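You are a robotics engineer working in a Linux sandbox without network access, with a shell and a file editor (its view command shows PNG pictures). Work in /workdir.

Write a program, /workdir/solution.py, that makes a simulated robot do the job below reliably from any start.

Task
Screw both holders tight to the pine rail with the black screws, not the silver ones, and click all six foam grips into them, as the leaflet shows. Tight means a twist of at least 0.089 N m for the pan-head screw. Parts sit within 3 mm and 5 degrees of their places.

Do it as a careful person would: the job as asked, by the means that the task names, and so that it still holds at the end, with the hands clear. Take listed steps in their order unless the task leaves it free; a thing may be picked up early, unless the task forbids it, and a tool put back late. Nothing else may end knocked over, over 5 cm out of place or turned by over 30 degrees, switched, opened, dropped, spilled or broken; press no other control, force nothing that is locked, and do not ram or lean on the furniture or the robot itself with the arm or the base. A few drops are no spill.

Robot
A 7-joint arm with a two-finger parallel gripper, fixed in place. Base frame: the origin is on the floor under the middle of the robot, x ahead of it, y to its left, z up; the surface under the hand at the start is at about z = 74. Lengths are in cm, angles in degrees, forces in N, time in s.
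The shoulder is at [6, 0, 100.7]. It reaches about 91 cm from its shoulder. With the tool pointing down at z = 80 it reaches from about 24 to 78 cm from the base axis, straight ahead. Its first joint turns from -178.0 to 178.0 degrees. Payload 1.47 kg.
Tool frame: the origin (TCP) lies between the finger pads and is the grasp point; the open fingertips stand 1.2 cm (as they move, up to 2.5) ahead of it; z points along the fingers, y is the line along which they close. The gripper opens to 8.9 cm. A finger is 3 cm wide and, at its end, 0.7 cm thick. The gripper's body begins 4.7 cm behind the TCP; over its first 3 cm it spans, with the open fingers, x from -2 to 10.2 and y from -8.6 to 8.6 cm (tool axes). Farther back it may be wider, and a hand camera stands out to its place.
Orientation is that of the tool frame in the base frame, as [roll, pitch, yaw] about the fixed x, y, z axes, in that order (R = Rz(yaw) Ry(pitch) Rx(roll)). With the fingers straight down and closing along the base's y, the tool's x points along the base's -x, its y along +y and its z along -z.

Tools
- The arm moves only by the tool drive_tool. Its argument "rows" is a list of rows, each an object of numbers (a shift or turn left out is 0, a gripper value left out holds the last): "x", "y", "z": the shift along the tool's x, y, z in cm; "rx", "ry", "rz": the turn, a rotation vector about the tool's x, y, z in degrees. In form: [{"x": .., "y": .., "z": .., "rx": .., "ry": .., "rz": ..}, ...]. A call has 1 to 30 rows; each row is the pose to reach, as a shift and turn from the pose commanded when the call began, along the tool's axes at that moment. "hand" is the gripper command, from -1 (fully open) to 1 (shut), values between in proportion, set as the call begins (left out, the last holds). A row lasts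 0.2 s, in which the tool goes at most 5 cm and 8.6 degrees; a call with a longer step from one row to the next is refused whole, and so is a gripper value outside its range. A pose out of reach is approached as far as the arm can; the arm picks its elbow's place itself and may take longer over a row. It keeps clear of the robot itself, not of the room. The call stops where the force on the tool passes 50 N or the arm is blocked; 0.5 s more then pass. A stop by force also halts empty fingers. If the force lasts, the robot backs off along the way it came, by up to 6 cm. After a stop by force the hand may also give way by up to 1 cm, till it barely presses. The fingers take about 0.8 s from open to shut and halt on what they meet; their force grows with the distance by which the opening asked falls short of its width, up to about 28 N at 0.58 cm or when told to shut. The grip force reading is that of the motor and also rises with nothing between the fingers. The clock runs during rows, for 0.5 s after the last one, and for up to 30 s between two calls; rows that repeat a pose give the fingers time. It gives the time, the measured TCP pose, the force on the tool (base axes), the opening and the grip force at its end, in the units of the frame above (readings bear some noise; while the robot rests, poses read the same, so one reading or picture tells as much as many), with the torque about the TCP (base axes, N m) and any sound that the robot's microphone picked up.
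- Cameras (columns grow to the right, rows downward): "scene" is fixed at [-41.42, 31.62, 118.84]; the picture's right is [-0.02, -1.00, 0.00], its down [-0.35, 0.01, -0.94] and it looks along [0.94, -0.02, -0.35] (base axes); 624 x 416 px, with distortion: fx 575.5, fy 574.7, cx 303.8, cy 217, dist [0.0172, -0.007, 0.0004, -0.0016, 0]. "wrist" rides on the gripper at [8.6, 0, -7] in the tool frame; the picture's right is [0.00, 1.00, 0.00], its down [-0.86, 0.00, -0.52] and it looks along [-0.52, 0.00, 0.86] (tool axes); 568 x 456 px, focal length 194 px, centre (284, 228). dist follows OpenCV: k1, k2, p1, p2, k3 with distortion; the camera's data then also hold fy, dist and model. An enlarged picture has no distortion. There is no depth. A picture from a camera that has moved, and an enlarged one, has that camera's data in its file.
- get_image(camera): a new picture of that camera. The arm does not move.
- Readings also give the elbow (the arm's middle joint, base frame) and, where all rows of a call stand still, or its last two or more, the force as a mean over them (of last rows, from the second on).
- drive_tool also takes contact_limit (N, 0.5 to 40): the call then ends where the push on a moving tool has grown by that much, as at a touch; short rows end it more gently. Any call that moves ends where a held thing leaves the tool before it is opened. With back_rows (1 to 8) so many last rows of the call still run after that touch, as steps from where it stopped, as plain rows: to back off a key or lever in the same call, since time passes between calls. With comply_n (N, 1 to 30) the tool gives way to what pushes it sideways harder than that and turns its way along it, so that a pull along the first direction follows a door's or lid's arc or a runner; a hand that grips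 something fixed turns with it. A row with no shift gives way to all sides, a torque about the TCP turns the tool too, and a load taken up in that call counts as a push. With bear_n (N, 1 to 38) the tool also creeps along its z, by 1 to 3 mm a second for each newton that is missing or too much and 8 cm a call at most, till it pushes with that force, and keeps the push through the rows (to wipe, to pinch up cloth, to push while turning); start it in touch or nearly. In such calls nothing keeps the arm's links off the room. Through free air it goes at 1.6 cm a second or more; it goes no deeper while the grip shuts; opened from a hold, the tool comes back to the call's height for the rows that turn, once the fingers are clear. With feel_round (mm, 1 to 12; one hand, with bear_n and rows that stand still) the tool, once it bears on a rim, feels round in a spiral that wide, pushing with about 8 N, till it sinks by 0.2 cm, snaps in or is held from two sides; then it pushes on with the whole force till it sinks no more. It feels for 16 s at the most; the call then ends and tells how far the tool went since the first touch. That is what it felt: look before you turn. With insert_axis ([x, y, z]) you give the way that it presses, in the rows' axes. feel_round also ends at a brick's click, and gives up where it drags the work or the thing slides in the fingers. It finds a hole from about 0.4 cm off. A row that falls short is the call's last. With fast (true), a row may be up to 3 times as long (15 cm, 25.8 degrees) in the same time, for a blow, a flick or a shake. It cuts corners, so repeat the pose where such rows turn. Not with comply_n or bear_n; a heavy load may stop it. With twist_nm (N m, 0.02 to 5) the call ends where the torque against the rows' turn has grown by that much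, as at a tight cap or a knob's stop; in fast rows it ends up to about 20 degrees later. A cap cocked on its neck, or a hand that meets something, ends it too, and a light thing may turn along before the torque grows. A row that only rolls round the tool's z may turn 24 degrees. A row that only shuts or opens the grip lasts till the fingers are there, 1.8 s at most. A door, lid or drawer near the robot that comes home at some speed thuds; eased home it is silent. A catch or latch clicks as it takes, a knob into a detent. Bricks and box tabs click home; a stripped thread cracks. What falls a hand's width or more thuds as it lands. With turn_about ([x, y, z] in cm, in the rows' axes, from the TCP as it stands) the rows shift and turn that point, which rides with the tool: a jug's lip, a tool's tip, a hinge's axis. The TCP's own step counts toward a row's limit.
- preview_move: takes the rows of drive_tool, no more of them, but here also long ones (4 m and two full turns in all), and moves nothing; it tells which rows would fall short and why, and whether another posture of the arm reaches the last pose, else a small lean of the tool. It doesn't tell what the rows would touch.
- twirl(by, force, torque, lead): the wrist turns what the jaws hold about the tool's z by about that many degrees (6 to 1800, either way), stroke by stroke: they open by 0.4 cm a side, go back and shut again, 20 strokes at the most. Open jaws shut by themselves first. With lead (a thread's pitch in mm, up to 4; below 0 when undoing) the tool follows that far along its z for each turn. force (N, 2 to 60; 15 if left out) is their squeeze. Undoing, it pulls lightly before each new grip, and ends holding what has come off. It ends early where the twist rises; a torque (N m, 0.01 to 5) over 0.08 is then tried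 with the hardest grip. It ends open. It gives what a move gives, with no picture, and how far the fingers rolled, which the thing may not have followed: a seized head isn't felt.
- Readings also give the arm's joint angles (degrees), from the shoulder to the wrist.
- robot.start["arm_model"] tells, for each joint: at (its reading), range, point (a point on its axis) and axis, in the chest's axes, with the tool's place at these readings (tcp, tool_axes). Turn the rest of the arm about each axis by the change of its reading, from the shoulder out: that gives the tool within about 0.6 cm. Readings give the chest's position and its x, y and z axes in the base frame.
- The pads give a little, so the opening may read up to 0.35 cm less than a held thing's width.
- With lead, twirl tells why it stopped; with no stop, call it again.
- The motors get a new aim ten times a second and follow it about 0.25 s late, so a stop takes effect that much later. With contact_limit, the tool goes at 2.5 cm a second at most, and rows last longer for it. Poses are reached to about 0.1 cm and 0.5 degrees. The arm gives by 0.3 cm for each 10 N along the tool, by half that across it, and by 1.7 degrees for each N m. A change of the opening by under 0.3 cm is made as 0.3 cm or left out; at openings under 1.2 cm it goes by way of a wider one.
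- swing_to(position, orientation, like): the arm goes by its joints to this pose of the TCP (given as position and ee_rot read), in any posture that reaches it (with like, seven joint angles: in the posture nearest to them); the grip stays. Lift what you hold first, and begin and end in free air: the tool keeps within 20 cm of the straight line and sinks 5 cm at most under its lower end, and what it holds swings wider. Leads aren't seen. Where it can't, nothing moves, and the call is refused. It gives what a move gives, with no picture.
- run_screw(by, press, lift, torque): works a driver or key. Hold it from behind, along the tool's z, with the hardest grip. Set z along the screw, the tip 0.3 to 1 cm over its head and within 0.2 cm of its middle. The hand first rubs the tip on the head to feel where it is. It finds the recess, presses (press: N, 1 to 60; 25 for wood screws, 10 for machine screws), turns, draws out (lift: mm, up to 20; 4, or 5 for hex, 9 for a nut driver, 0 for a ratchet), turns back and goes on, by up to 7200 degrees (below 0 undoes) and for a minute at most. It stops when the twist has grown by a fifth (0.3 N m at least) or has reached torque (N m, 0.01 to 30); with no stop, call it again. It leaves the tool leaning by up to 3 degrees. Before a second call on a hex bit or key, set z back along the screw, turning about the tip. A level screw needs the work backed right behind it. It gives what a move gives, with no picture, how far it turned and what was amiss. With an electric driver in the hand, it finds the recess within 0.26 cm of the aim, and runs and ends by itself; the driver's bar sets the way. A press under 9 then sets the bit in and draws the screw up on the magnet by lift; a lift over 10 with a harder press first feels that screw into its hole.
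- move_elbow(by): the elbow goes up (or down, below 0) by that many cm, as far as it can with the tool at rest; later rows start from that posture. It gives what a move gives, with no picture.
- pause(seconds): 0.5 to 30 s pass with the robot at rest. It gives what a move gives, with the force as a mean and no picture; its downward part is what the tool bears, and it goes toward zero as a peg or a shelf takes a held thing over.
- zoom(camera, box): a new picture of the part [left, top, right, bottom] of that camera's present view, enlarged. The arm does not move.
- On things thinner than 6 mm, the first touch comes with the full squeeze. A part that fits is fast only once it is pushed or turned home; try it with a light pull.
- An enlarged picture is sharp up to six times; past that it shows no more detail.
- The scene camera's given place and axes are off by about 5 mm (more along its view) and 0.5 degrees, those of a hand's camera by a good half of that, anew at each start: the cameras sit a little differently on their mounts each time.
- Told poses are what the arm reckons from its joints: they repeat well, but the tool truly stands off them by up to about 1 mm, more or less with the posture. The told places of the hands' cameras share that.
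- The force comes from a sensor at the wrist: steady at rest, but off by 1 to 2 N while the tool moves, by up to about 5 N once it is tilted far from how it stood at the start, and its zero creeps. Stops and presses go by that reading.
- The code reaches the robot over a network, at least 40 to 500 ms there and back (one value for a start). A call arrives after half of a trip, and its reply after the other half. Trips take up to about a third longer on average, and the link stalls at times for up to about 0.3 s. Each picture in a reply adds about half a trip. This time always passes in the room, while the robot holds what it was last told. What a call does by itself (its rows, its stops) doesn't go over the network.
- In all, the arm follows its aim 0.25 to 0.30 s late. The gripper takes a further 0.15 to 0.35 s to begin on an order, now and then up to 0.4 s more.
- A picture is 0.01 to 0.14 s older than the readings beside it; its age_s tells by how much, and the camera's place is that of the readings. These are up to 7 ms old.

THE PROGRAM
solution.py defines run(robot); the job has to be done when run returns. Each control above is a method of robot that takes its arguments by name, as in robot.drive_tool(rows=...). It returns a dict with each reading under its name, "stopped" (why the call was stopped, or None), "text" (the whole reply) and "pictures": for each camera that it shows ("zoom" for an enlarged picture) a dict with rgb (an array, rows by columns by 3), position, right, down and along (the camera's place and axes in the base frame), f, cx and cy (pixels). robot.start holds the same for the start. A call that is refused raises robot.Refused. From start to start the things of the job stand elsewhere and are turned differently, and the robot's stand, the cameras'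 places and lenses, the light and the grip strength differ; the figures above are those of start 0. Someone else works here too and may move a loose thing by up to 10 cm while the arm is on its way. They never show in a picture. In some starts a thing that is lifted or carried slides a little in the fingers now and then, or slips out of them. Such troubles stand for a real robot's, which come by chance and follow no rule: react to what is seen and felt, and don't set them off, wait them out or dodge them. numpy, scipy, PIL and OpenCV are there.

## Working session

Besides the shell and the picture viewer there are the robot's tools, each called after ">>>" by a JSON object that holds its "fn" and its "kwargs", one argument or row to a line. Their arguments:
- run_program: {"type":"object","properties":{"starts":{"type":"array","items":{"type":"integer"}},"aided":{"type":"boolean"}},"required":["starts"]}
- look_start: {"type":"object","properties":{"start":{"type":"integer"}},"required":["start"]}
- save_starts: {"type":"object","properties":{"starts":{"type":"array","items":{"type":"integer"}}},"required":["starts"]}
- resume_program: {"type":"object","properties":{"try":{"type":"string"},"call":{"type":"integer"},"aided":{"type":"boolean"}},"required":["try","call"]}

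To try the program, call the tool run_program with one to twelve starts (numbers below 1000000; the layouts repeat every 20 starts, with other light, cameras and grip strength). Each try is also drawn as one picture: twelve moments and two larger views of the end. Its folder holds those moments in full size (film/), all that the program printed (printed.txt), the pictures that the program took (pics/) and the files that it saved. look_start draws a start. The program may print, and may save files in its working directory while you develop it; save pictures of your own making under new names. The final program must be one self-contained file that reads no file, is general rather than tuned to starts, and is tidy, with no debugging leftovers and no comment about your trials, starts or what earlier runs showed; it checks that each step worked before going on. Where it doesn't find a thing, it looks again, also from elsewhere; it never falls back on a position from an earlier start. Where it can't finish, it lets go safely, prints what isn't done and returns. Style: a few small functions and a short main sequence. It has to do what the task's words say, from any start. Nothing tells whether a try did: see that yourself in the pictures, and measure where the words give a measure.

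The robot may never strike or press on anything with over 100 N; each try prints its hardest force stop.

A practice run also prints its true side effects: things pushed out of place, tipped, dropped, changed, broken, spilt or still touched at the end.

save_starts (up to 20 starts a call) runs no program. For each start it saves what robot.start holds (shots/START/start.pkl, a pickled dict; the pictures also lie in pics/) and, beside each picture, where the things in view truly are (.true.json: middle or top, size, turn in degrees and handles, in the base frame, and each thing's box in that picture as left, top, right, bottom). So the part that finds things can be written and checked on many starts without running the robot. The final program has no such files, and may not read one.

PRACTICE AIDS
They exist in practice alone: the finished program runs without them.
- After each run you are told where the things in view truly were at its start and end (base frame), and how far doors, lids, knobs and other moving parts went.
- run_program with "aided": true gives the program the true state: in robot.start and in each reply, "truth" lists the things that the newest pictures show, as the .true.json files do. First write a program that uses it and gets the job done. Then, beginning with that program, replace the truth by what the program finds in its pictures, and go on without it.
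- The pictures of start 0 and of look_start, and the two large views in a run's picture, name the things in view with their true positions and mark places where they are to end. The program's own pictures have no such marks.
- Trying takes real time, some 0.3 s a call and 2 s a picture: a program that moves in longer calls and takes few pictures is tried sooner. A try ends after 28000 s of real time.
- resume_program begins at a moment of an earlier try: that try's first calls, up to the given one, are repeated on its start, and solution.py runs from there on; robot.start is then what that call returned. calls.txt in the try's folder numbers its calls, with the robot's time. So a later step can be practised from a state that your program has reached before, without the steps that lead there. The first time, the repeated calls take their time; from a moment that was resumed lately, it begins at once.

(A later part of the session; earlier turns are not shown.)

>>> {"fn": "run_program", "kwargs": {
  "starts": [120,121,122,123,124,125,126,127,128,131,133,136],
  "aided": true
}}

```text
start 120: the program ran to its end; ended at 2078 s after 1076 calls; force stops 0; side effects: none; picture: runs/132_start120/film.png
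truly, at the start (base frame, cm): three-slot holder middle [35.6, 22.0, 77.0], turned -33.0 degrees; three-slot holder middle [53.5, 1.1, 77.0], turned -88.0 degrees; foam grip middle [34.1, 44.5, 75.3], turned 52.0 degrees; foam grip middle [30.5, 54.1, 75.3], turned -176.0 degrees; foam grip middle [20.9, 54.9, 75.3], turned 51.0 degrees; foam grip middle [57.0, 49.4, 75.3], turned -62.0 degrees; foam grip middle [48.2, 50.4, 75.3], turned 104.0 degrees; foam grip middle [37.4, 50.3, 75.3], turned 106.0 degrees; boxed screw middle [18.5, 34.9, 74.7], turned -102.0 degrees; boxed screw middle [20.2, 36.6, 74.7], turned -88.0 degrees; boxed screw middle [21.4, 32.4, 74.7], turned 85.0 degrees; screw carton middle [20.7, 34.4, 74.8], turned -41.0 degrees; boxed screw middle [23.3, 34.3, 74.7], turned -147.0 degrees; folded teal t-shirt middle [2.5, 62.9, 77.1], turned -44.0 degrees; folded teal t-shirt middle [2.4, 63.4, 75.0], turned -46.0 degrees
truly, at the end (base frame, cm): three-slot holder middle [51.3, 29.1, 80.5], turned -45.0 degrees; three-slot holder middle [67.6, 12.8, 80.5], turned -45.0 degrees; foam grip middle [55.0, 25.4, 81.2], turned -45.0 degrees; foam grip middle [67.6, 12.8, 81.2], turned 135.0 degrees; foam grip middle [71.2, 9.2, 81.2], turned -45.0 degrees; foam grip middle [51.3, 29.1, 81.2], turned -45.0 degrees; foam grip middle [47.6, 32.8, 81.2], turned -45.0 degrees; foam grip middle [63.9, 16.5, 81.2], turned 134.0 degrees; pan-head screw middle [74.2, 6.3, 77.4], turned -114.0 degrees; pan-head screw middle [61.1, 19.4, 77.4], turned 136.0 degrees; pan-head screw middle [57.9, 22.5, 77.4], turned -89.0 degrees; rack top rail middle [59.5, 21.0, 75.9], turned -45.0 degrees; screw block middle [72.7, -13.3, 75.1], turned -45.0 degrees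; leaflet middle [81.9, 37.1, 87.3], turned -36.0 degrees; electric cross screwdriver middle [88.9, -6.1, 89.9], turned -15.0 degrees; boxed screw middle [23.3, 34.3, 74.7], turned -147.0 degrees
truly, parts that move: way bar (green end pushed in: it drives in; red: o slides from -5 (shut) to 5 (open) mm: 5 at the start, 5 to 5 on the way, 5 at the end; electric cross screwdriver shaft turns from 0 (shut) to 360 (open) degrees: 0 at the start, -9006.2 to 0 on the way, -9006.2 at the end
Trouble: the screw is not in the fingers as it should be.
    866 heard: thud
    866 STOPPED stopped in row 4: the held thing left the tool; the commanded pose is now the measured one
Trouble: stopped in row 4: the held thing left the tool; the commanded pose is now the measured one.
    927 STOPPED stopped in row 18: the held thing left the tool; the commanded pose is now the measured one
Trouble: stopped in row 18: the held thing left the tool; the commanded pose is now the measured one.
    987 STOPPED stopped in row 5: the held thing left the tool; the commanded pose is now the measured one
Trouble: stopped in row 5: the held thing left the tool; the commanded pose is now the measured one.

start 121: the program ran to its end; ended at 1518 s after 1120 calls; force stops 0; side effects: none; picture: runs/132_start121/film.png
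truly, at the start (base frame, cm): three-slot holder middle [26.2, 31.8, 77.0], turned -53.0 degrees; three-slot holder middle [39.4, 31.9, 77.0], turned 129.0 degrees; foam grip middle [11.0, 62.4, 75.3], turned 130.0 degrees; foam grip middle [31.0, 66.1, 75.3], turned 146.0 degrees; foam grip middle [51.7, 49.0, 75.3], turned 110.0 degrees; foam grip middle [37.4, 60.7, 75.3], turned -138.0 degrees; foam grip middle [25.5, 71.4, 75.3], turned -171.0 degrees; foam grip middle [23.8, 61.9, 75.3], turned 165.0 degrees; pan-head screw middle [54.4, 7.6, 74.4], turned -102.0 degrees; pan-head screw middle [53.5, 17.7, 74.3], turned -113.0 degrees; pan-head screw middle [56.3, 1.8, 74.3], turned -150.0 degrees; pan-head screw middle [58.7, 15.5, 74.3], turned -96.0 degrees; boxed screw middle [11.4, 49.1, 74.7], turned -102.0 degrees; boxed screw middle [13.1, 50.8, 74.7], turned -88.0 degrees; screw carton middle [13.6, 48.6, 74.8], turned -41.0 degrees; boxed screw middle [14.3, 46.5, 74.7], turned 85.0 degrees
truly, at the end (base frame, cm): three-slot holder middle [60.6, 27.0, 80.5], turned -45.0 degrees; three-slot holder middle [44.4, 43.3, 80.5], turned 135.0 degrees; foam grip middle [11.0, 62.4, 75.3], turned 130.0 degrees; foam grip middle [31.0, 66.1, 75.3], turned 146.0 degrees; foam grip middle [51.7, 49.0, 75.3], turned 110.0 degrees; foam grip middle [37.4, 60.7, 75.3], turned -138.0 degrees; foam grip middle [25.5, 71.4, 75.3], turned -171.0 degrees; foam grip middle [23.8, 61.9, 75.3], turned 165.0 degrees; pan-head screw middle [45.4, 32.6, 74.3], turned 48.0 degrees; pan-head screw middle [37.8, 49.9, 78.5], turned 117.0 degrees; pan-head screw middle [54.1, 33.6, 78.5], turned 144.0 degrees; pan-head screw middle [51.0, 36.7, 78.5], turned -77.0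 degrees; rack top rail middle [52.5, 35.1, 75.9], turned -45.0 degrees; leaflet middle [68.9, 52.8, 87.3], turned -44.0 degrees; electric cross screwdriver middle [82.7, 22.5, 89.9], turned -12.0 degrees; way bar (green end pushed in: it drives in; red: o middle [82.6, 22.1, 84.8], slid to 0.5 (shut -0.5, open 0.5)
truly, parts that move: way bar (green end pushed in: it drives in; red: o slides from -5 (shut) to 5 (open) mm: 5 at the start, 5 to 5 on the way, 5 at the end; electric cross screwdriver shaft turns from 0 (shut) to 360 (open) degrees: 0 at the start, 0 to 0 on the way, 0 at the end
Trouble: a screw has been moved.
    340 STOPPED stopped in row 26: the held thing left the tool; the commanded pose is now the measured one
Trouble: stopped in row 26: the held thing left the tool; the commanded pose is now the measured one.
Trouble: the fingers met something beside a screw.
Trouble: a screw is not where it was seen.
Trouble: the fingers met something beside a screw.
Trouble: a screw is not where it was seen.
Trouble: the fingers met something beside a screw.
Trouble: a screw is not where it was seen.
Not done: start screw 1 9.3

start 122: the program ran to its end; ended at 1675 s after 878 calls; force stops 0; side effects: none; picture: runs/132_start122/film.png
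truly, at the start (base frame, cm): three-slot holder middle [19.1, 37.3, 77.0], turned -141.0 degrees; three-slot holder middle [54.2, -6.0, 77.0], turned 148.0 degrees; foam grip middle [36.4, 57.6, 75.3], turned 141.0 degrees; foam grip middle [14.8, 73.1, 75.3], turned -152.0 degrees; foam grip middle [21.0, 55.1, 75.3], turned -117.0 degrees; foam grip middle [28.9, 58.7, 75.3], turned 142.0 degrees; foam grip middle [5.3, 52.5, 75.3], turned 41.0 degrees; foam grip middle [12.4, 61.5, 75.3], turned 0.0 degrees; pan-head screw middle [52.8, 10.9, 74.3], turned -112.0 degrees; pan-head screw middle [72.0, 5.4, 74.4], turned 115.0 degrees; boxed screw middle [7.9, 45.5, 74.7], turned -102.0 degrees; boxed screw middle [9.5, 47.3, 74.7], turned -88.0 degrees; screw carton middle [10.1, 45.0, 74.8], turned -41.0 degrees; boxed screw middle [10.8, 43.0, 74.7], turned 85.0 degrees; boxed screw middle [12.7, 44.9, 74.7], turned -147.0 degrees; folded teal t-shirt middle [-8.1, 73.5, 77.1], turned -44.0 degrees
truly, at the end (base frame, cm): three-slot holder middle [40.9, 39.7, 80.5], turned 135.0 degrees; three-slot holder middle [57.1, 23.4, 80.5], turned 135.0 degrees; foam grip middle [37.2, 43.3, 81.2], turned 135.0 degrees; foam grip middle [60.7, 19.7, 81.2], turned -45.0 degrees; foam grip middle [44.6, 36.0, 81.2], turned -45.0 degrees; foam grip middle [40.9, 39.7, 81.2], turned -45.0 degrees; foam grip middle [57.1, 23.4, 81.2], turned -45.0 degrees; foam grip middle [53.4, 27.1, 81.2], turned -45.0 degrees; pan-head screw middle [63.7, 16.8, 77.4], turned -71.0 degrees; pan-head screw middle [47.4, 33.1, 77.4], turned -90.0 degrees; pan-head screw middle [50.5, 30.0, 77.4], turned 99.0 degrees; rack top rail middle [49.0, 31.5, 75.9], turned -45.0 degrees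; screw block middle [62.1, -2.7, 75.1], turned -45.0 degrees; electric cross screwdriver middle [80.4, 11.7, 89.9], turned -24.0 degrees; leaflet middle [68.4, 51.2, 87.3], turned -50.0 degrees; boxed screw middle [12.7, 44.9, 74.7], turned -147.0 degrees
truly, parts that move: way bar (green end pushed in: it drives in; red: o slides from -5 (shut) to 5 (open) mm: 5 at the start, 5 to 5 on the way, 5 at the end; electric cross screwdriver shaft turns from 0 (shut) to 360 (open) degrees: 0 at the start, -8963.4 to 0 on the way, -8963.4 at the end

start 123: the program ran to its end; ended at 1710 s after 862 calls; force stops 0; side effects: none; picture: runs/132_start123/film.png
truly, at the start (base frame, cm): three-slot holder middle [25.5, 46.1, 77.0], turned -40.0 degrees; three-slot holder middle [40.5, 24.8, 77.0], turned -50.0 degrees; foam grip middle [21.5, 63.9, 75.3], turned -144.0 degrees; foam grip middle [14.2, 68.7, 75.3], turned 173.0 degrees; foam grip middle [45.9, 63.1, 75.3], turned 40.0 degrees; foam grip middle [44.4, 70.5, 75.3], turned -167.0 degrees; foam grip middle [18.2, 42.0, 75.3], turned -41.0 degrees; foam grip middle [25.1, 36.4, 75.3], turned 52.0 degrees; pan-head screw middle [61.1, -3.5, 74.3], turned -72.0 degrees; pan-head screw middle [33.9, 20.3, 74.3], turned -174.0 degrees; screw block middle [58.5, 7.9, 75.1], turned -45.0 degrees; electric cross screwdriver middle [74.4, 23.0, 89.9], turned -19.0 degrees; way bar (green end pushed in: it drives in; red: o middle [74.2, 22.5, 84.8], slid to 0.5 (shut -0.5, open 0.5); rack top rail middle [45.5, 42.2, 75.9], turned -45.0 degrees; electric cross screwdriver shaft middle [74.4, 23.0, 79.5], turned to 0.0 degrees (shut 0.0, open 360.0); tool block middle [74.4, 23.1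, 77.5], turned -19.0 degrees
truly, at the end (base frame, cm): three-slot holder middle [37.3, 50.3, 80.5], turned -45.0 degrees; three-slot holder middle [53.6, 34.0, 80.5], turned -45.0 degrees; foam grip middle [53.6, 34.0, 81.2], turned -45.0 degrees; foam grip middle [57.3, 30.3, 81.2], turned -45.0 degrees; foam grip middle [33.6, 53.9, 81.2], turned 135.0 degrees; foam grip middle [49.9, 37.6, 81.2], turned -45.0 degrees; foam grip middle [41.0, 46.6, 81.2], turned -45.0 degrees; foam grip middle [37.3, 50.3, 81.2], turned 135.0 degrees; pan-head screw middle [60.1, 27.4, 77.4], turned -73.0 degrees; pan-head screw middle [47.0, 40.6, 77.4], turned 137.0 degrees; pan-head screw middle [43.9, 43.7, 77.4], turned -88.0 degrees; rack top rail middle [45.4, 42.1, 75.9], turned -45.0 degrees; electric cross screwdriver middle [74.2, 23.4, 89.9], turned -19.0 degrees; leaflet middle [70.2, 52.4, 87.3], turned -44.0 degrees; way bar (green end pushed in: it drives in; red: o middle [74.1, 22.8, 84.9], slid to 0.5 (shut -0.5, open 0.5); screw block middle [58.5, 7.9, 75.1], turned -45.0 degrees
truly, parts that move: way bar (green end pushed in: it drives in; red: o slides from -5 (shut) to 5 (open) mm: 5 at the start, 5 to 5 on the way, 5 at the end; electric cross screwdriver shaft turns from 0 (shut) to 360 (open) degrees: 0 at the start, -8966.2 to 0 on the way, -8966.2 at the end
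Trouble: a holder has been moved.

start 124: the program ran to its end; ended at 2002 s after 1066 calls; force stops 0; side effects: none; picture: runs/132_start124/film.png
truly, at the start (base frame, cm): three-slot holder middle [45.2, 50.8, 77.0], turned -39.0 degrees; three-slot holder middle [56.0, 12.2, 77.0], turned 134.0 degrees; foam grip middle [13.8, 38.1, 75.3], turned 145.0 degrees; foam grip middle [15.1, 56.2, 75.3], turned 1.0 degrees; foam grip middle [21.0, 73.1, 75.3], turned -23.0 degrees; foam grip middle [35.8, 67.3, 75.3], turned 158.0 degrees; foam grip middle [3.4, 67.4, 75.3], turned 122.0 degrees; foam grip middle [16.1, 45.0, 75.3], turned -165.0 degrees; pan-head screw middle [43.9, 14.3, 74.3], turned 154.0 degrees; pan-head screw middle [61.7, -13.6, 74.3], turned -76.0 degrees; boxed screw middle [4.4, 49.1, 74.7], turned -102.0 degrees; boxed screw middle [7.2, 46.5, 74.7], turned 85.0 degrees; screw carton middle [6.6, 48.6, 74.8], turned -41.0 degrees; boxed screw middle [6.0, 50.8, 74.7], turned -88.0 degrees; boxed screw middle [9.1, 48.4, 74.7], turned -147.0 degrees; folded teal t-shirt middle [-11.7, 77.0, 77.1], turned -44.0 degrees
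truly, at the end (base frame, cm): three-slot holder middle [37.3, 43.2, 80.5], turned -45.0 degrees; three-slot holder middle [53.6, 26.9, 80.5], turned 135.0 degrees; foam grip middle [37.3, 43.2, 81.2], turned 135.0 degrees; foam grip middle [49.9, 30.6, 81.2], turned -45.0 degrees; foam grip middle [53.6, 26.9, 81.2], turned -46.0 degrees; foam grip middle [41.0, 39.5, 81.2], turned 135.0 degrees; foam grip middle [57.2, 23.3, 81.2], turned -45.0 degrees; foam grip middle [33.6, 46.8, 81.2], turned 136.0 degrees; pan-head screw middle [47.0, 33.6, 77.4], turned -108.0 degrees; pan-head screw middle [43.9, 36.7, 77.4], turned -114.0 degrees; pan-head screw middle [60.2, 20.4, 77.4], turned -65.0 degrees; rack top rail middle [45.4, 35.1, 75.9], turned -45.0 degrees; screw block middle [58.5, 0.8, 75.1], turned -45.0 degrees; electric cross screwdriver middle [78.3, 22.2, 89.9], turned -69.0 degrees; boxed screw middle [9.1, 48.4, 74.7], turned -147.0 degrees; leaflet middle [64.5, 56.6, 87.3], turned -41.0 degrees
truly, parts that move: way bar (green end pushed in: it drives in; red: o slides from -5 (shut) to 5 (open) mm: 5 at the start, 5 to 5 on the way, 5 at the end; electric cross screwdriver shaft turns from 0 (shut) to 360 (open) degrees: 0 at the start, -8957.8 to 0 on the way, -8957.8 at the end
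Trouble: a screw has been moved.
    657 STOPPED stopped in row 5: the held thing left the tool; the commanded pose is now the measured one
Trouble: the foam grip does not sink into its place.

start 125: the program ran to its end; ended at 1574 s after 904 calls; force stops 0; side effects: none; picture: runs/132_start125/film.png
truly, at the start (base frame, cm): three-slot holder middle [41.6, 19.2, 77.0], turned -61.0 degrees; three-slot holder middle [53.1, -6.0, 77.0], turned -49.0 degrees; foam grip middle [22.1, 34.9, 75.3], turned 131.0 degrees; foam grip middle [54.6, 41.8, 75.3], turned -14.0 degrees; foam grip middle [29.0, 28.2, 75.3], turned 82.0 degrees; foam grip middle [28.6, 56.9, 75.3], turned 78.0 degrees; foam grip middle [30.5, 18.0, 75.3], turned -76.0 degrees; foam grip middle [27.4, 72.6, 75.3], turned -164.0 degrees; pan-head screw middle [35.6, 13.7, 74.3], turned -151.0 degrees; boxed screw middle [14.3, 39.4, 74.7], turned 85.0 degrees; boxed screw middle [16.2, 41.4, 74.7], turned -147.0 degrees; screw carton middle [13.6, 41.5, 74.8], turned -41.0 degrees; boxed screw middle [11.4, 42.0, 74.7], turned -102.0 degrees; boxed screw middle [13.1, 43.7, 74.7], turned -88.0 degrees; rack top rail middle [52.5, 28.1, 75.9], turned -45.0 degrees
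truly, at the end (base frame, cm): three-slot holder middle [44.4, 36.0, 80.5], turned -45.0 degrees; three-slot holder middle [60.7, 19.7, 80.5], turned -45.0 degrees; foam grip middle [57.0, 23.4, 81.2], turned 135.0 degrees; foam grip middle [40.7, 39.7, 81.2], turned 135.0 degrees; foam grip middle [44.4, 36.0, 81.2], turned 135.0 degrees; foam grip middle [60.7, 19.7, 81.2], turned -45.0 degrees; foam grip middle [48.1, 32.3, 81.2], turned 136.0 degrees; foam grip middle [64.3, 16.1, 81.2], turned 135.0 degrees; pan-head screw middle [54.1, 26.4, 77.4], turned 133.0 degrees; pan-head screw middle [67.2, 13.2, 77.4], turned -80.0 degrees; pan-head screw middle [51.0, 29.5, 77.4], turned -129.0 degrees; rack top rail middle [52.5, 27.9, 75.9], turned -45.0 degrees; electric cross screwdriver middle [81.5, 8.9, 89.9], turned -46.0 degrees; way bar (green end pushed in: it drives in; red: o middle [81.2, 8.7, 84.8], slid to 0.5 (shut -0.5, open 0.5); screw block middle [65.6, -6.2, 75.1], turned -45.0 degrees; leaflet middle [71.4, 49.1, 87.3], turned -53.0 degrees
truly, parts that move: way bar (green end pushed in: it drives in; red: o slides from -5 (shut) to 5 (open) mm: 5 at the start, 5 to 5 on the way, 5 at the end; electric cross screwdriver shaft turns from 0 (shut) to 360 (open) degrees: 0 at the start, -8972 to 0 on the way, -8972 at the end
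Trouble: a foam grip has been moved.
    766 heard: thud
    766 STOPPED stopped in row 21: the held thing left the tool; the commanded pose is now the measured one
Trouble: stopped in row 21: the held thing left the tool; the commanded pose is now the measured one.

start 126: the program ran to its end; ended at 2105 s after 1008 calls; force stops 0; side effects: none; picture: runs/132_start126/film.png
truly, at the start (base frame, cm): three-slot holder middle [27.6, 30.6, 77.0], turned -43.0 degrees; three-slot holder middle [48.3, 11.6, 77.0], turned -43.0 degrees; foam grip middle [24.7, 71.6, 75.3], turned -5.0 degrees; foam grip middle [29.8, 53.8, 75.3], turned -174.0 degrees; foam grip middle [19.0, 50.4, 75.3], turned -108.0 degrees; foam grip middle [58.3, 63.3, 75.3], turned -128.0 degrees; foam grip middle [5.4, 46.3, 75.3], turned -19.0 degrees; foam grip middle [39.9, 27.2, 75.3], turned -47.0 degrees; pan-head screw middle [35.7, 10.6, 74.3], turned -31.0 degrees; pan-head screw middle [42.3, 5.8, 74.3], turned 113.0 degrees; pan-head screw middle [56.1, -1.5, 74.3], turned 146.0 degrees; boxed screw middle [14.3, 39.4, 74.7], turned 85.0 degrees; boxed screw middle [16.2, 41.4, 74.7], turned -147.0 degrees; screw carton middle [13.6, 41.5, 74.8], turned -41.0 degrees; boxed screw middle [11.4, 42.0, 74.7], turned -102.0 degrees; boxed screw middle [13.1, 43.7, 74.7], turned -88.0 degrees
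truly, at the end (base frame, cm): three-slot holder middle [44.3, 36.1, 80.5], turned -45.0 degrees; three-slot holder middle [60.6, 19.9, 80.5], turned 135.0 degrees; foam grip middle [64.2, 16.2, 81.2], turned 134.0 degrees; foam grip middle [44.3, 36.1, 81.2], turned -45.0 degrees; foam grip middle [56.9, 23.6, 81.2], turned -45.0 degrees; foam grip middle [48.0, 32.4, 81.2], turned -45.0 degrees; foam grip middle [60.6, 19.9, 81.2], turned -45.0 degrees; foam grip middle [40.7, 39.7, 81.2], turned 135.0 degrees; pan-head screw middle [54.0, 26.5, 77.4], turned 134.0 degrees; pan-head screw middle [50.9, 29.6, 77.4], turned -79.0 degrees; pan-head screw middle [67.2, 13.3, 77.4], turned -101.0 degrees; rack top rail middle [52.5, 28.0, 75.9], turned -45.0 degrees; electric cross screwdriver middle [77.4, 2.2, 89.9], turned -49.0 degrees; way bar (green end pushed in: it drives in; red: o middle [77.1, 1.9, 84.8], slid to 0.5 (shut -0.5, open 0.5); leaflet middle [75.5, 41.6, 87.3], turned -48.0 degrees; screw block middle [65.6, -6.2, 75.1], turned -45.0 degrees
truly, parts that move: way bar (green end pushed in: it drives in; red: o slides from -5 (shut) to 5 (open) mm: 5 at the start, 5 to 5 on the way, 5 at the end; electric cross screwdriver shaft turns from 0 (shut) to 360 (open) degrees: 0 at the start, -8993.4 to 0 on the way, -8993.4 at the end
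    121 STOPPED stopped in row 4: the held thing left the tool; the commanded pose is now the measured one
Trouble: stopped in row 4: the held thing left the tool; the commanded pose is now the measured one.
    711 STOPPED stopped in row 4: the held thing left the tool; the commanded pose is now the measured one
Trouble: stopped in row 4: the held thing left the tool; the commanded pose is now the measured one.

start 127: the program ran to its end; ended at 1820 s after 1001 calls; force stops 0; side effects: none; picture: runs/132_start127/film.png
truly, at the start (base frame, cm): three-slot holder middle [38.1, 15.5, 77.0], turned -93.0 degrees; three-slot holder middle [53.8, 1.0, 77.0], turned 155.0 degrees; foam grip middle [34.9, 50.8, 75.3], turned -52.0 degrees; foam grip middle [30.3, 43.5, 75.3], turned 151.0 degrees; foam grip middle [24.8, 49.6, 75.3], turned 39.0 degrees; foam grip middle [45.9, 48.9, 75.3], turned -19.0 degrees; foam grip middle [37.6, 60.3, 75.3], turned 19.0 degrees; foam grip middle [57.7, 34.7, 75.3], turned -44.0 degrees
truly, at the end (base frame, cm): three-slot holder middle [51.4, 29.1, 80.5], turned -45.0 degrees; three-slot holder middle [67.6, 12.8, 80.5], turned 135.0 degrees; foam grip middle [63.9, 16.5, 81.2], turned 135.0 degrees; foam grip middle [55.0, 25.4, 81.2], turned -45.0 degrees; foam grip middle [71.3, 9.1, 81.2], turned 135.0 degrees; foam grip middle [51.4, 29.1, 81.2], turned -45.0 degrees; foam grip middle [67.6, 12.8, 81.2], turned 136.0 degrees; foam grip middle [47.7, 32.7, 81.2], turned -45.0 degrees; pan-head screw middle [61.0, 19.4, 77.4], turned 102.0 degrees; pan-head screw middle [74.2, 6.3, 77.4], turned -110.0 degrees; pan-head screw middle [57.9, 22.5, 77.4], turned -95.0 degrees; rack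 top rail middle [59.5, 21.0, 75.9], turned -45.0 degrees; leaflet middle [79.9, 37.6, 87.3], turned -58.0 degrees; screw block middle [72.7, -13.3, 75.1], turned -45.0 degrees; electric cross screwdriver middle [90.8, 1.3, 89.9], turned -73.0 degrees; way bar (green end pushed in: it drives in; red: o middle [90.4, 1.1, 84.8], slid to 0.5 (shut -0.5, open 0.5)
truly, parts that move: way bar (green end pushed in: it drives in; red: o slides from -5 (shut) to 5 (open) mm: 5 at the start, 5 to 5 on the way, 5 at the end; electric cross screwdriver shaft turns from 0 (shut) to 360 (open) degrees: 0 at the start, -9002.7 to 0 on the way, -9002.7 at the end
    488 heard: thud
    488 STOPPED stopped in row 6: the held thing left the tool; the commanded pose is now the measured one
Trouble: stopped in row 6: the held thing left the tool; the commanded pose is now the measured one.
    672 STOPPED stopped in row 5: the held thing left the tool; the commanded pose is now the measured one
    710 heard: thud
    710 STOPPED stopped in row 4: the held thing left the tool; the commanded pose is now the measured one
Trouble: stopped in row 4: the held thing left the tool; the commanded pose is now the measured one.
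    824 heard: thud
    824 STOPPED stopped in row 21: the held thing left the tool; the commanded pose is now the measured one
Trouble: stopped in row 21: the held thing left the tool; the commanded pose is now the measured one.
    897 STOPPED stopped in row 5: the held thing left the tool; the commanded pose is now the measured one
    898 STOPPED stopped in row 5: the held thing left the tool; the commanded pose is now the measured one
    900 STOPPED stopped in row 5: the held thing left the tool; the commanded pose is now the measured one
    959 STOPPED stopped in row 5: the held thing left the tool; the commanded pose is now the measured one
    960 STOPPED stopped in row 5: the held thing left the tool; the commanded pose is now the measured one
    962 STOPPED stopped in row 5: the held thing left the tool; the commanded pose is now the measured one

start 128: the program ran to its end; ended at 1801 s after 1134 calls; force stops 0; side effects: hr screw1 on the floor; picture: runs/132_start128/film.png
truly, at the start (base frame, cm): three-slot holder middle [41.2, 12.7, 77.0], turned 91.0 degrees; three-slot holder middle [43.6, -21.0, 77.0], turned -96.0 degrees; foam grip middle [56.5, 29.7, 75.3], turned 43.0 degrees; foam grip middle [47.0, 39.9, 75.3], turned -109.0 degrees; foam grip middle [55.4, 36.4, 75.3], turned -12.0 degrees; foam grip middle [64.8, 38.7, 75.3], turned -175.0 degrees; foam grip middle [68.2, 29.0, 75.3], turned -33.0 degrees; foam grip middle [66.7, -6.1, 75.3], turned 9.0 degrees; pan-head screw middle [48.4, -38.6, 74.3], turned -156.0 degrees; boxed screw middle [38.0, 27.8, 74.7], turned 40.0 degrees; boxed screw middle [40.7, 27.8, 74.7], turned 168.0 degrees; screw carton middle [39.0, 29.7, 74.8], turned -86.0 degrees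; boxed screw middle [37.8, 31.6, 74.7], turned -147.0 degrees; boxed screw middle [40.2, 31.7, 74.7], turned -133.0 degrees; rack top rail middle [57.0, -7.3, 75.9], turned -90.0 degrees
truly, at the end (base frame, cm): three-slot holder middle [56.9, 4.3, 80.5], turned 90.0 degrees; three-slot holder middle [56.9, -18.7, 80.5], turned -90.0 degrees; foam grip middle [56.5, 29.7, 75.3], turned 43.0 degrees; foam grip middle [47.0, 39.9, 75.3], turned -109.0 degrees; foam grip middle [55.4, 36.4, 75.3], turned -12.0 degrees; foam grip middle [64.8, 38.7, 75.3], turned -175.0 degrees; foam grip middle [68.2, 29.0, 75.3], turned -33.0 degrees; foam grip middle [66.7, -6.1, 75.3], turned 9.0 degrees; pan-head screw middle [56.9, -9.4, 78.5], turned 132.0 degrees; pan-head screw middle [56.9, 13.6, 78.5], turned 90.0 degrees; pan-head screw middle [56.9, -5.0, 78.5], turned -135.0 degrees; rack top rail middle [56.9, -7.2, 75.9], turned -90.0 degrees; electric cross screwdriver middle [57.6, -42.8, 89.9], turned -66.0 degrees; way bar (green end pushed in: it drives in; red: o middle [57.2, -43.0, 84.8], slid to 0.5 (shut -0.5, open 0.5); screw block middle [42.0, -40.8, 75.1], turned -90.0 degrees; leaflet middle [84.0, -1.4, 87.3], turned -92.0 degrees
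truly, parts that move: way bar (green end pushed in: it drives in; red: o slides from -5 (shut) to 5 (open) mm: 5 at the start, 5 to 5 on the way, 5 at the end; electric cross screwdriver shaft turns from 0 (shut) to 360 (open) degrees: 0 at the start, 0 to 0 on the way, -0 at the end
Trouble: the screw is not in the fingers as it should be.
    96 heard: thud, thud
    96 STOPPED stopped in row 2: the held thing left the tool; the commanded pose is now the measured one
Trouble: stopped in row 2: the held thing left the tool; the commanded pose is now the measured one.
Trouble: a screw is not where it was seen.
    532 STOPPED stopped in row 9: the held thing left the tool; the commanded pose is now the measured one
Trouble: stopped in row 9: the held thing left the tool; the commanded pose is now the measured one.
Trouble: a screw is not where it was seen.
Trouble: the screw is not in the fingers as it should be.
Trouble: a screw is not where it was seen.
Not done: start screw 1 9.3

start 131: the program ran to its end; ended at 1926 s after 981 calls; force stops 0; side effects: none; picture: runs/132_start131/film.png
truly, at the start (base frame, cm): three-slot holder middle [40.9, 25.6, 77.0], turned -42.0 degrees; three-slot holder middle [55.7, 7.4, 77.0], turned 6.0 degrees; foam grip middle [37.7, 60.2, 75.3], turned -104.0 degrees; foam grip middle [42.3, 53.2, 75.3], turned -104.0 degrees; foam grip middle [37.4, 43.4, 75.3], turned -120.0 degrees; foam grip middle [40.2, 33.2, 75.3], turned -133.0 degrees; foam grip middle [40.4, 15.8, 75.3], turned 116.0 degrees; foam grip middle [68.1, 34.2, 75.3], turned 105.0 degrees; pan-head screw middle [60.8, -5.7, 74.3], turned 150.0 degrees; pan-head screw middle [64.9, -9.3, 74.3], turned -159.0 degrees; pan-head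 screw middle [65.9, 12.1, 74.7], turned -107.0 degrees; rack top rail middle [63.1, 24.5, 75.9], turned -45.0 degrees; boxed screw middle [24.9, 35.9, 74.7], turned 85.0 degrees
truly, at the end (base frame, cm): three-slot holder middle [55.0, 32.5, 80.5], turned -45.0 degrees; three-slot holder middle [71.3, 16.2, 80.5], turned -45.0 degrees; foam grip middle [74.9, 12.6, 81.2], turned 135.0 degrees; foam grip middle [71.3, 16.2, 81.2], turned 135.0 degrees; foam grip middle [67.6, 19.9, 81.2], turned 135.0 degrees; foam grip middle [51.3, 36.2, 81.2], turned 135.0 degrees; foam grip middle [58.7, 28.9, 81.2], turned 135.0 degrees; foam grip middle [55.0, 32.5, 81.2], turned -45.0 degrees; pan-head screw middle [61.6, 26.0, 77.4], turned -87.0 degrees; pan-head screw middle [77.8, 9.7, 77.4], turned -161.0 degrees; pan-head screw middle [64.7, 22.9, 77.4], turned -113.0 degrees; pan-head screw middle [48.4, 39.1, 77.4], turned 109.0 degrees; rack top rail middle [63.1, 24.4, 75.9], turned -45.0 degrees; screw block middle [76.2, -9.8, 75.1], turned -45.0 degrees; leaflet middle [76.8, 47.9, 87.3], turned -39.0 degrees; boxed screw middle [26.8, 37.8, 74.7], turned -147.0 degrees
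truly, parts that move: way bar (green end pushed in: it drives in; red: o slides from -5 (shut) to 5 (open) mm: 5 at the start, 5 to 5 on the way, 5 at the end; electric cross screwdriver shaft turns from 0 (shut) to 360 (open) degrees: 0 at the start, -8964 to 0 on the way, -8964 at the end
Trouble: the holder does not sink into its place.
    415 heard: thud
    415 STOPPED stopped in row 13: the held thing left the tool; the commanded pose is now the measured one
Trouble: stopped in row 13: the held thing left the tool; the commanded pose is now the measured one.

start 133: the program ran to its end; ended at 1798 s after 975 calls; force stops 0; side effects: none; picture: runs/132_start133/film.png
truly, at the start (base frame, cm): three-slot holder middle [26.0, 39.5, 77.0], turned 177.0 degrees; three-slot holder middle [41.1, 19.5, 77.0], turned 101.0 degrees; foam grip middle [9.6, 56.8, 75.3], turned 31.0 degrees; foam grip middle [33.7, 57.4, 75.3], turned -130.0 degrees; foam grip middle [29.4, 61.0, 75.3], turned -49.0 degrees; foam grip middle [37.5, 63.9, 75.3], turned 177.0 degrees; foam grip middle [54.7, 46.4, 75.3], turned -59.0 degrees; foam grip middle [26.3, 71.8, 75.3], turned -48.0 degrees; screw block middle [65.6, 0.8, 75.1], turned -45.0 degrees
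truly, at the end (base frame, cm): three-slot holder middle [44.4, 43.1, 80.5], turned 135.0 degrees; three-slot holder middle [60.7, 26.8, 80.5], turned 135.0 degrees; foam grip middle [64.3, 23.2, 81.2], turned 135.0 degrees; foam grip middle [40.7, 46.7, 81.2], turned 135.0 degrees; foam grip middle [57.0, 30.5, 81.2], turned -45.0 degrees; foam grip middle [48.1, 39.4, 81.2], turned 135.0 degrees; foam grip middle [44.4, 43.1, 81.2], turned -45.0 degrees; foam grip middle [60.7, 26.8, 81.2], turned -45.0 degrees; pan-head screw middle [54.1, 33.4, 77.4], turned 96.0 degrees; pan-head screw middle [67.2, 20.3, 77.4], turned -107.0 degrees; pan-head screw middle [51.0, 36.6, 77.4], turned -91.0 degrees; rack top rail middle [52.5, 35.0, 75.9], turned -45.0 degrees; leaflet middle [73.0, 52.1, 87.3], turned -56.0 degrees; screw block middle [65.6, 0.8, 75.1], turned -45.0 degrees; boxed screw middle [16.2, 48.4, 74.7], turned -147.0 degrees; boxed screw middle [14.3, 46.5, 74.7], turned 85.0 degrees
truly, parts that move: way bar (green end pushed in: it drives in; red: o slides from -5 (shut) to 5 (open) mm: 5 at the start, 5 to 5 on the way, 5 at the end; electric cross screwdriver shaft turns from 0 (shut) to 360 (open) degrees: 0 at the start, -8910.1 to 0 on the way, -8910.1 at the end
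    533 STOPPED stopped in row 5: the held thing left the tool; the commanded pose is now the measured one
    535 STOPPED stopped in row 3: the held thing left the tool; the commanded pose is now the measured one
Trouble: the foam grip does not sink into its place.
    655 STOPPED stopped in row 5: the held thing left the tool; the commanded pose is now the measured one
    710 STOPPED stopped in row 5: the held thing left the tool; the commanded pose is now the measured one
    711 STOPPED stopped in row 5: the held thing left the tool; the commanded pose is now the measured one
    890 STOPPED stopped in row 5: the held thing left the tool; the commanded pose is now the measured one
    892 STOPPED stopped in row 5: the held thing left the tool; the commanded pose is now the measured one
    894 STOPPED stopped in row 5: the held thing left the tool; the commanded pose is now the measured one

start 136: the program ran to its end; ended at 1456 s after 838 calls; force stops 0; side effects: none; picture: runs/132_start136/film.png
truly, at the start (base frame, cm): three-slot holder middle [40.9, 15.6, 77.0], turned 0.0 degrees; three-slot holder middle [54.6, -0.4, 77.0], turned 160.0 degrees; foam grip middle [35.7, 28.6, 75.3], turned 13.0 degrees; foam grip middle [36.8, 59.0, 75.3], turned -72.0 degrees; foam grip middle [38.0, 49.3, 75.3], turned 11.0 degrees; foam grip middle [45.0, 52.2, 75.3], turned 22.0 degrees; foam grip middle [55.3, 46.2, 75.3], turned -53.0 degrees; foam grip middle [18.6, 50.7, 75.3], turned 53.0 degrees; rack top rail middle [59.6, 21.0, 75.9], turned -45.0 degrees; screw block middle [72.7, -13.3, 75.1], turned -45.0 degrees; electric cross screwdriver middle [93.6, -0.6, 89.9], turned -13.0 degrees; way bar (green end pushed in: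 it drives in; red: o middle [93.5, -1.1, 84.8], slid to 0.5 (shut -0.5, open 0.5)
truly, at the end (base frame, cm): three-slot holder middle [51.4, 29.0, 80.5], turned -45.0 degrees; three-slot holder middle [67.7, 12.7, 80.5], turned 135.0 degrees; foam grip middle [47.8, 32.6, 81.2], turned 135.0 degrees; foam grip middle [67.7, 12.7, 81.2], turned 135.0 degrees; foam grip middle [64.0, 16.4, 81.2], turned 135.0 degrees; foam grip middle [55.1, 25.3, 81.2], turned -45.0 degrees; foam grip middle [51.4, 29.0, 81.2], turned 135.0 degrees; foam grip middle [71.4, 9.0, 81.2], turned 134.0 degrees; pan-head screw middle [74.3, 6.2, 77.4], turned -145.0 degrees; pan-head screw middle [61.1, 19.3, 77.4], turned 73.0 degrees; pan-head screw middle [58.0, 22.4, 77.4], turned -120.0 degrees; rack top rail middle [59.6, 20.9, 75.9], turned -45.0 degrees; leaflet middle [79.9, 30.9, 87.3], turned -49.0 degrees; screw block middle [72.7, -13.3, 75.1], turned -45.0 degrees; boxed screw middle [23.3, 34.3, 74.7], turned -147.0 degrees; boxed screw middle [21.4, 32.4, 74.7], turned 85.0 degrees
truly, parts that move: way bar (green end pushed in: it drives in; red: o slides from -5 (shut) to 5 (open) mm: 5 at the start, 5 to 5 on the way, 5 at the end; electric cross screwdriver shaft turns from 0 (shut) to 360 (open) degrees: 0 at the start, -8983.1 to 0 on the way, -8983.1 at the end
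```

```bash
cd /workdir && grep -v "scores" runs/132_start128/log.txt | sed -n 1,40p | cut -c1-220; sed -n '/^7[0-9] /,/^9[89] /p' runs/132_start128/trace.txt | cut -c1-170 | head -30
```

```text
  calibrated 18 [ 0.27  0.39 -0.15 -0.06 -0.11 -0.16 -0.46 -0.14 -0.07  0.11] 0.04
survey 76 leafle -7,18; screwd 35,0; holder 14,-13 -20,-16; foam g -36,11 -47,-10 -46,8 -43,-2 -1,10 -37,0; screw 37,-10 27,-2 31,-8 14,-8;
STAGE look_over call 76 time 97.6 cpu 6
  fit 82 screw 2 0.69 [-0.22 -0.12 -1.15] [175.   0. -28.] err [-0.08  0.05  0.01] tilt 81 yaw -21
  fit 82 screw 2 0.74 [-0.05  0.02  0.  ] [-0. -1. 11.] err [-0.06  0.05  0.04] tilt 81 yaw -21
  take screw 5.45 -0.2 False 2 4.35 [ 0.5   0.03 -0.87]
  fit 87 screw 1 0.43 [0.   0.04 0.02] [-0.  0.  0.] err [-0.05  0.02  0.01] tilt 81 yaw -21
  lowered 0.14
Trouble: the screw is not in the fingers as it should be.
    96 heard: thud, thud
    96 STOPPED stopped in row 2: the held thing left the tool; the commanded pose is now the measured one
Trouble: stopped in row 2: the held thing left the tool; the commanded pose is now the measured one.
survey 134 leafle -7,18; screwd 35,0; holder 14,-13 -20,-16; foam g -36,11 -47,-10 -46,8 -43,-2 -1,10 -37,0; screw 37,-10 32,-9 14,-8 -18,6;
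  fit 142 screw 2 0.69 [-0.02  0.05 -0.03] [-6. -0.  1.] err [ 0.03 -0.03 -0.01] tilt 81 yaw 66
  fit 142 screw 2 0.73 [-0.04  0.   -0.  ] [ 0. -1.  7.] err [ 0.02 -0.03  0.01] tilt 81 yaw 66
  take screw 2.83 0 False 2 3.6 [ 0.03 -0.26 -0.97]
  fit 146 screw 1 0.71 [-0.   -0.   -0.02] [ 0.  0. -0.] err [ 0.   -0.04 -0.01] tilt 81 yaw 66
  lowered -0.02
  fit 166 screw 2 0.3 [-0.56  0.02 -0.07] [ 9. -0. -1.] 
  fit 166 screw 2 0.36 [-0.82  0.24 -0.88] [109.  40.  50.] 
Trouble: a screw is not where it was seen.
survey 206 leafle -7,18; screwd 35,0; holder 14,-13 -20,-16; foam g -36,11 -47,-10 -46,8 -43,-2 -1,10 -37,0; screw 37,-10 32,-9 -4,-17 15,19;
STAGE clear_jig call 206 time 318.3 cpu 32
  fit 213 holder 2 0.97 [0.12 0.35 0.01] [ 0. -0.  1.] err [ 0.09 -0.03 -0.06] tilt 0 yaw 1
  take holder -1.6 0 False 3.4 5.0 [-0.  0. -1.]
  fit 216 holder 1 0.98 [ 0.   -0.01  0.  ] [0. 0. 0.] err [ 0.09 -0.04 -0.06] tilt 0 yaw 1
  lowered 0.05
  fit 225 holder H 0.95 [ 0.01 -0.01 -0.  ] [ 0. -0.  0.] err [ 0.04  0.02 -0.11] tilt 1 yaw -0
  hole0226 [ 0.02 -0.02] 0.99
  home 0 [ 0.   -0.03] 0.3
  home 1 [-0.05 -0.01] -0.0
  fit 243 holder 2 0.95 [ 0.03 -0.03 -0.  ] [ 0. -0. -0.] err [ 0.04 -0.09 -0.09] tilt 0 yaw -0
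  seated [-0.04 -0.03 -0.    0.01] [ 0.   -0.02 -0.02]
STAGE seat_holder 0 call 243 time 384.6 cpu 33
  fit 250 holder 2 0.93 [0.15 0.07 0.  ] [-0.  0.  0.] err [ 0.01 -0.07 -0.07] tilt 0 yaw -6
  take holder -1.6 0 False 3.4 5.0 [-0. -0. -1.]
  fit 253 holder 1 0.96 [-0.   -0.04 -0.  ] [ 0.  0. -0.] err [ 0.01 -0.03 -0.07] tilt 0 yaw -6
  lowered 0.02
  fit 261 holder H 0.95 [0.07 0.   0.  ] [-0.  0.  0.] err [-0.08  0.   -0.09] tilt 0 yaw -0
  hole0262 [ 0.   -0.02] 0.97
70 swing 93.2 n0 h c p[62.36, -21.64, 106.37] F[-0.5, -0.4, 0.1] w8.88 f0.1 
71 pause 94.4 n0 h c p[62.36, -21.65, 106.33] F[-0.3, -0.3, 0.2] w8.88 f0.0 
74 drive 97.6 n7 h c p[63.1, -39.19, 106.32] F[-0.5, -0.5, 0.2] w8.88 f0.0 
77 drive 103.7 n11 h c p[54.74, -22.33, 84.9] F[-0.3, -0.5, 0.1] w8.88 f0.1 
78 drive 104.9 n2 h c p[54.7, -22.27, 84.9] F[-0.1, -0.5, 0.2] w8.88 f0.1 
80 drive 107.7 n8 h c p[43.21, -38.63, 85.09] F[-0.3, -0.4, 0.1] w8.88 f0.1 
81 drive 108.9 n2 h c p[43.23, -38.49, 84.91] F[-0.3, -0.3, 0.2] w8.88 f0.0 
83 drive 119.3 n5 h0.019 c p[43.23, -38.48, 84.9] F[-0.1, -0.5, 0.2] w4.32 f0.1 
84 drive 120.9 n4 h c p[43.24, -38.55, 92.99] F[-0.4, -0.4, 0.0] w4.32 f0.0 
85 drive 124.7 n15 h c p[54.89, -34.48, 93.08] F[-0.2, -0.5, 0.2] w4.32 f0.1 
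86 drive 126.3 n4 h c p[54.95, -34.53, 83.42] F[-0.6, -0.5, -0.2] w4.32 f0.2 
88 drive 128.3 n4 h c p[54.92, -34.6, 78.12] F[-0.2, -0.5, 0.1] w4.32 f0.0 
89 drive 129.5 n2 h c2.5 p[54.93, -34.48, 77.35] F[-0.2, -0.4, 0.3] w4.32 f0.0 
90 drive 131.6 n9 h c2.5 p[54.91, -34.59, 76.97] F[-0.3, -1.0, 0.7] w4.32 f0.0 stopped in row 7: the force on the tool changed by
91 drive 134.0 n5 h1.0 c p[54.93, -34.53, 77.19] F[-0.9, -0.3, 3.9] w0.4 f26.1 
92 drive 136.2 n7 h c p[54.94, -34.51, 85.25] F[-0.2, -0.7, -0.1] w0.4 f25.9 
93 drive 138.0 n5 h c p[54.95, -34.52, 85.25] F[-0.1, -0.6, 0.0] w0.4 f25.4 
94 drive 140.1 n4 h c p[54.9, -34.48, 92.99] F[-0.4, -0.6, -0.1] w0.4 f25.5 
95 drive 146.2 n27 h c p[34.91, -31.1, 92.99] F[-0.2, -0.6, 0.0] w0.4 f25.6 
96 drive 148.6 n5 h c6 p[34.86, -31.12, 89.08] F[-0.1, -0.6, 0.0] w0.0 f20.7 stopped in row 2: the held thing left the tool; th
97 drive 150.0 n3 h c p[34.84, -31.08, 91.04] F[-0.2, -0.5, -0.2] w0.0 f20.6 
98 drive 151.8 n5 h c p[34.84, -31.08, 91.03] F[-0.2, -0.5, -0.1] w0.0 f21.3 
```

```bash
cd /workdir && grep -v "scores [lhf]\|scores screwd" runs/132_start121/log.txt | sed -n '/STAGE start_screw 1 -9.3/,$p' | head -70 | cut -c1-220; sed -n '/^33[0-9] /,/^34[2-9] /p' runs/132_start121/trace.txt | cut -c1-170 | head -30
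```

```text
STAGE start_screw 1 -9.3 call 618 time 885.2 cpu 69
  fit 623 screw 2 0.31 [ 0.01 -0.15  0.04] [ 1. -0. -0.] err [18.11 24.98 -4.13] tilt 0 yaw 9
  fit 623 screw 2 0.32 [-0.36 -0.07 -1.09] [-177.   -0.  -20.] err [18.22 25.36 -3.52] tilt 0 yaw 9
Trouble: a screw is not where it was seen.
  scores screw [0.34 0.29 0.77 0.26 0.45 0.38]
survey 659 leafle -1,14; screwd 30,12; holder ; foam g -45,7 -39,-1 -49,-10 -37,7 -28,7 -10,9; screw 20,31;
  fit 664 screw 2 0.27 [-0.22 -0.26 -1.38] [172.  -0. -27.] err [18.04 30.84 -4.13] tilt 0 yaw 9
  fit 664 screw 2 0.34 [-0.34  0.1  -0.77] [ 94.  -7. 150.] err [18.17 31.33 -3.14] tilt 0 yaw 9
Trouble: a screw is not where it was seen.
  scores screw [0.32 0.78 0.48 0.34 0.34]
survey 701 leafle -1,14; screwd 30,13; holder ; foam g -45,7 -39,-1 -49,-10 -37,7 -28,7 -10,9; screw 20,29;
  fit 708 screw 2 0.26 [-0.03 -0.09 -0.22] [ 1. -0. -0.] err [18.06 27.59 -4.13] tilt 0 yaw 9
  fit 708 screw 2 0.32 [-1.46 -0.22  0.46] [  7. -48.   3.] err [18.19 28.17 -3.15] tilt 0 yaw 9
Trouble: a screw is not where it was seen.
  scores screw [0.79 0.26 0.25 0.25 0.45 0.34]
survey 748 leafle -1,14; screwd 30,12; holder ; foam g -45,7 -39,-1 -49,-10 -37,7 -28,7 -10,9; screw -4,-7;
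  fit 754 screw 2 0.75 [-0.24 -0.07 -1.11] [172.  -0. -27.] err [0.05 0.04 0.13] tilt 81 yaw -87
  take screw 6.54 -0.2 False 2 4.35 [-0.08  0.78 -0.62]
  fit 758 screw 1 0.74 [-0.    0.03  0.  ] [ 1. -0. -0.] err [0.06 0.08 0.13] tilt 81 yaw -87
  lowered 0.39
Trouble: the fingers met something beside a screw.
  scores screw [0.25 0.42 0.34 0.32 0.31 0.79]
survey 802 leafle -1,14; screwd 30,12; holder ; foam g -45,7 -39,-1 -49,-10 -37,7 -28,7 -10,9; screw 32,18;
  fit 806 screw 2 0.0 [ 0.   -0.    0.01] [-0. -0.  0.] err [29.08 17.78 -4.13] tilt 0 yaw 9
  fit 806 screw 2 0.0 [-0.56 -0.   -0.11] [ -0. -21.   0.] err [28.98 17.72 -3.86] tilt 0 yaw 9
Trouble: a screw is not where it was seen.
  scores screw [0.25 0.25 0.25 0.44 0.35 0.32]
survey 842 leafle -1,14; screwd 30,13; holder ; foam g -45,7 -39,-1 -49,-10 -37,7 -28,7 -10,9; screw -24,7;
  fit 851 screw 2 0.26 [-0.13  0.27 -0.95] [-112.   -0.   18.] err [-3.77  6.71 -4.14] tilt 0 yaw -18
  fit 851 screw 2 0.28 [-1.64  1.16 -0.25] [-100.  -26.   69.] err [-4.66  6.81 -3.11] tilt 0 yaw -18
Trouble: a screw is not where it was seen.
  scores screw [0.39 0.32 0.78 0.26]
survey 892 leafle -1,14; screwd 30,13; holder ; foam g -45,7 -39,-1 -49,-10 -37,7 -29,7 -10,9; screw -18,6;
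  fit 898 screw 2 0.23 [-0.37  0.28 -0.2 ] [-99.  57. -85.] err [ 2.43  6.04 -2.87] tilt 0 yaw -18
  fit 898 screw 2 0.3 [-0.19 -0.44 -0.51] [  56. -113.   19.] err [ 2.63  6.24 -3.61] tilt 0 yaw -18
Trouble: a screw is not where it was seen.
  scores screw [0.38 0.31 0.3  0.77 0.26 0.42]
survey 935 leafle -1,14; screwd 30,13; holder ; foam g -45,7 -39,-1 -49,-10 -37,7 -28,7 -10,9; screw 20,23;
  fit 941 screw 2 0.27 [-0.18 -0.06 -1.17] [-170.    0.   27.] err [18.21 22.97 -4.13] tilt 0 yaw 9
  fit 941 screw 2 0.38 [-0.12 -0.08  0.29] [ 7. 31. -3.] err [18.28 22.66 -3.55] tilt 0 yaw 9
Trouble: a screw is not where it was seen.
  scores screw [0.38 0.32 0.28 0.77 0.42 0.35]
survey 975 leafle -1,14; screwd 30,13; holder ; foam g -45,7 -39,-1 -49,-10 -37,7 -28,7 -10,9; screw 20,26;
  fit 979 screw 2 0.32 [ 0.01 -0.16  0.08] [ 1. -0. -0.] err [18.13 25.26 -4.13] tilt 0 yaw 9
  fit 979 screw 2 0.35 [-0.3  -0.06 -1.09] [-178.   -0.  -20.] err [18.22 25.65 -3.58] tilt 0 yaw 9
Trouble: a screw is not where it was seen.
  scores screw [0.29 0.28 0.77 0.42 0.42 0.37]
survey 1014 leafle -1,14; screwd 30,13; holder ; foam g -45,7 -39,-1 -49,-10 -37,7 -28,7 -10,9; screw 20,32;
  fit 1019 screw 2 0.0 [0.   0.   0.01] [0. 0. 0.] err [17.86 31.07 -4.13] tilt 0 yaw 9
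  fit 1019 screw 2 0.0 [-0.56  0.   -0.11] [ -0. -21.  -0.] err [17.86 30.95 -3.86] tilt 0 yaw 9
Trouble: a screw is not where it was seen.
  scores screw [0.77 0.44 0.32 0.28]
survey 1060 leafle -1,14; screwd 30,12; holder ; foam g -45,7 -39,-1 -37,7 -49,-10 -28,7 -10,9; screw -4,-7;
  fit 1065 screw 2 0.78 [-0.23 -0.06 -1.11] [172.   0. -27.] err [0.04 0.03 0.12] tilt 81 yaw -87
  take screw 6.55 -0.2 False 2 4.35 [-0.08  0.78 -0.62]
  fit 1069 screw 1 0.75 [-0.    0.06 -0.01] [ 0.  0. -0.] err [0.04 0.09 0.12] tilt 81 yaw -87
  lowered 0.42
Trouble: the fingers met something beside a screw.
  scores screw [0.26 0.27 0.25 0.37 0.34 0.32]
survey 1111 leafle -1,14; screwd 30,12; holder ; foam g -45,7 -39,-1 -49,-10 -37,7 -28,7 -10,9; screw -17,5;
  fit 1117 screw 2 0.18 [-0.72  0.97 -0.65] [-67.   0.  11.] err [ 3.21  5.53 -3.52] tilt 0 yaw -18
  fit 1117 screw 2 0.22 [-1.09 -0.22 -0.8 ] [ 55. -16. -21.] err [ 2.91  5.65 -3.42] tilt 0 yaw -18
Trouble: a screw is not where it was seen.
Not done: start screw 1 9.3
Not done: drive screw 0 -9.3
Not done: drive screw 0 9.3
Not done: drive screw 1 -9.3
Not done: drive screw 1 9.3
Not done: put driver back
Not done: fit foam 0 -5.2
330 drive 483.7 n5 h0.458 c p[44.24, 10.25, 85.12] F[0.4, -0.3, -0.2] w2.39 f0.1 
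331 drive 488.9 n23 h c p[44.12, 23.7, 80.97] F[1.4, -0.2, 0.1] w2.39 f0.0 
332 drive 489.9 n2 h c p[44.03, 23.58, 78.13] F[1.2, -0.3, 0.2] w2.39 f0.0 
334 drive 490.8 n1 h c p[44.04, 23.67, 77.84] F[1.1, -0.3, 0.2] w2.39 f0.0 
335 drive 491.8 n2 h c2.5 p[44.12, 23.69, 77.1] F[1.2, -0.5, 0.1] w2.39 f0.0 
336 drive 494.1 n9 h c2.5 p[44.08, 23.68, 76.55] F[1.4, -0.3, 0.7] w2.39 f0.0 stopped in row 9: the force on the tool changed by
337 drive 496.3 n5 h1.0 c p[44.08, 23.68, 76.55] F[1.1, -0.3, 0.2] w0.87 f27.9 
338 drive 497.5 n3 h c p[44.1, 23.64, 78.51] F[1.1, -0.2, 0.1] w0.87 f27.8 
339 drive 498.8 n3 h c p[44.03, 23.57, 85.03] F[1.1, -0.3, 0.0] w0.87 f27.7 
340 drive 504.6 n30 h c p[46.49, 27.95, 85.05] F[0.4, -0.2, 0.2] w0.0 f22.8 stopped in row 26: the held thing left the tool; t
341 drive 505.8 n3 h c p[46.5, 27.97, 87.08] F[0.6, 0.0, -0.1] w0.0 f22.6 
342 drive 507.4 n5 h c p[46.5, 27.97, 87.06] F[0.7, -0.3, -0.1] w0.0 f23.3 
```

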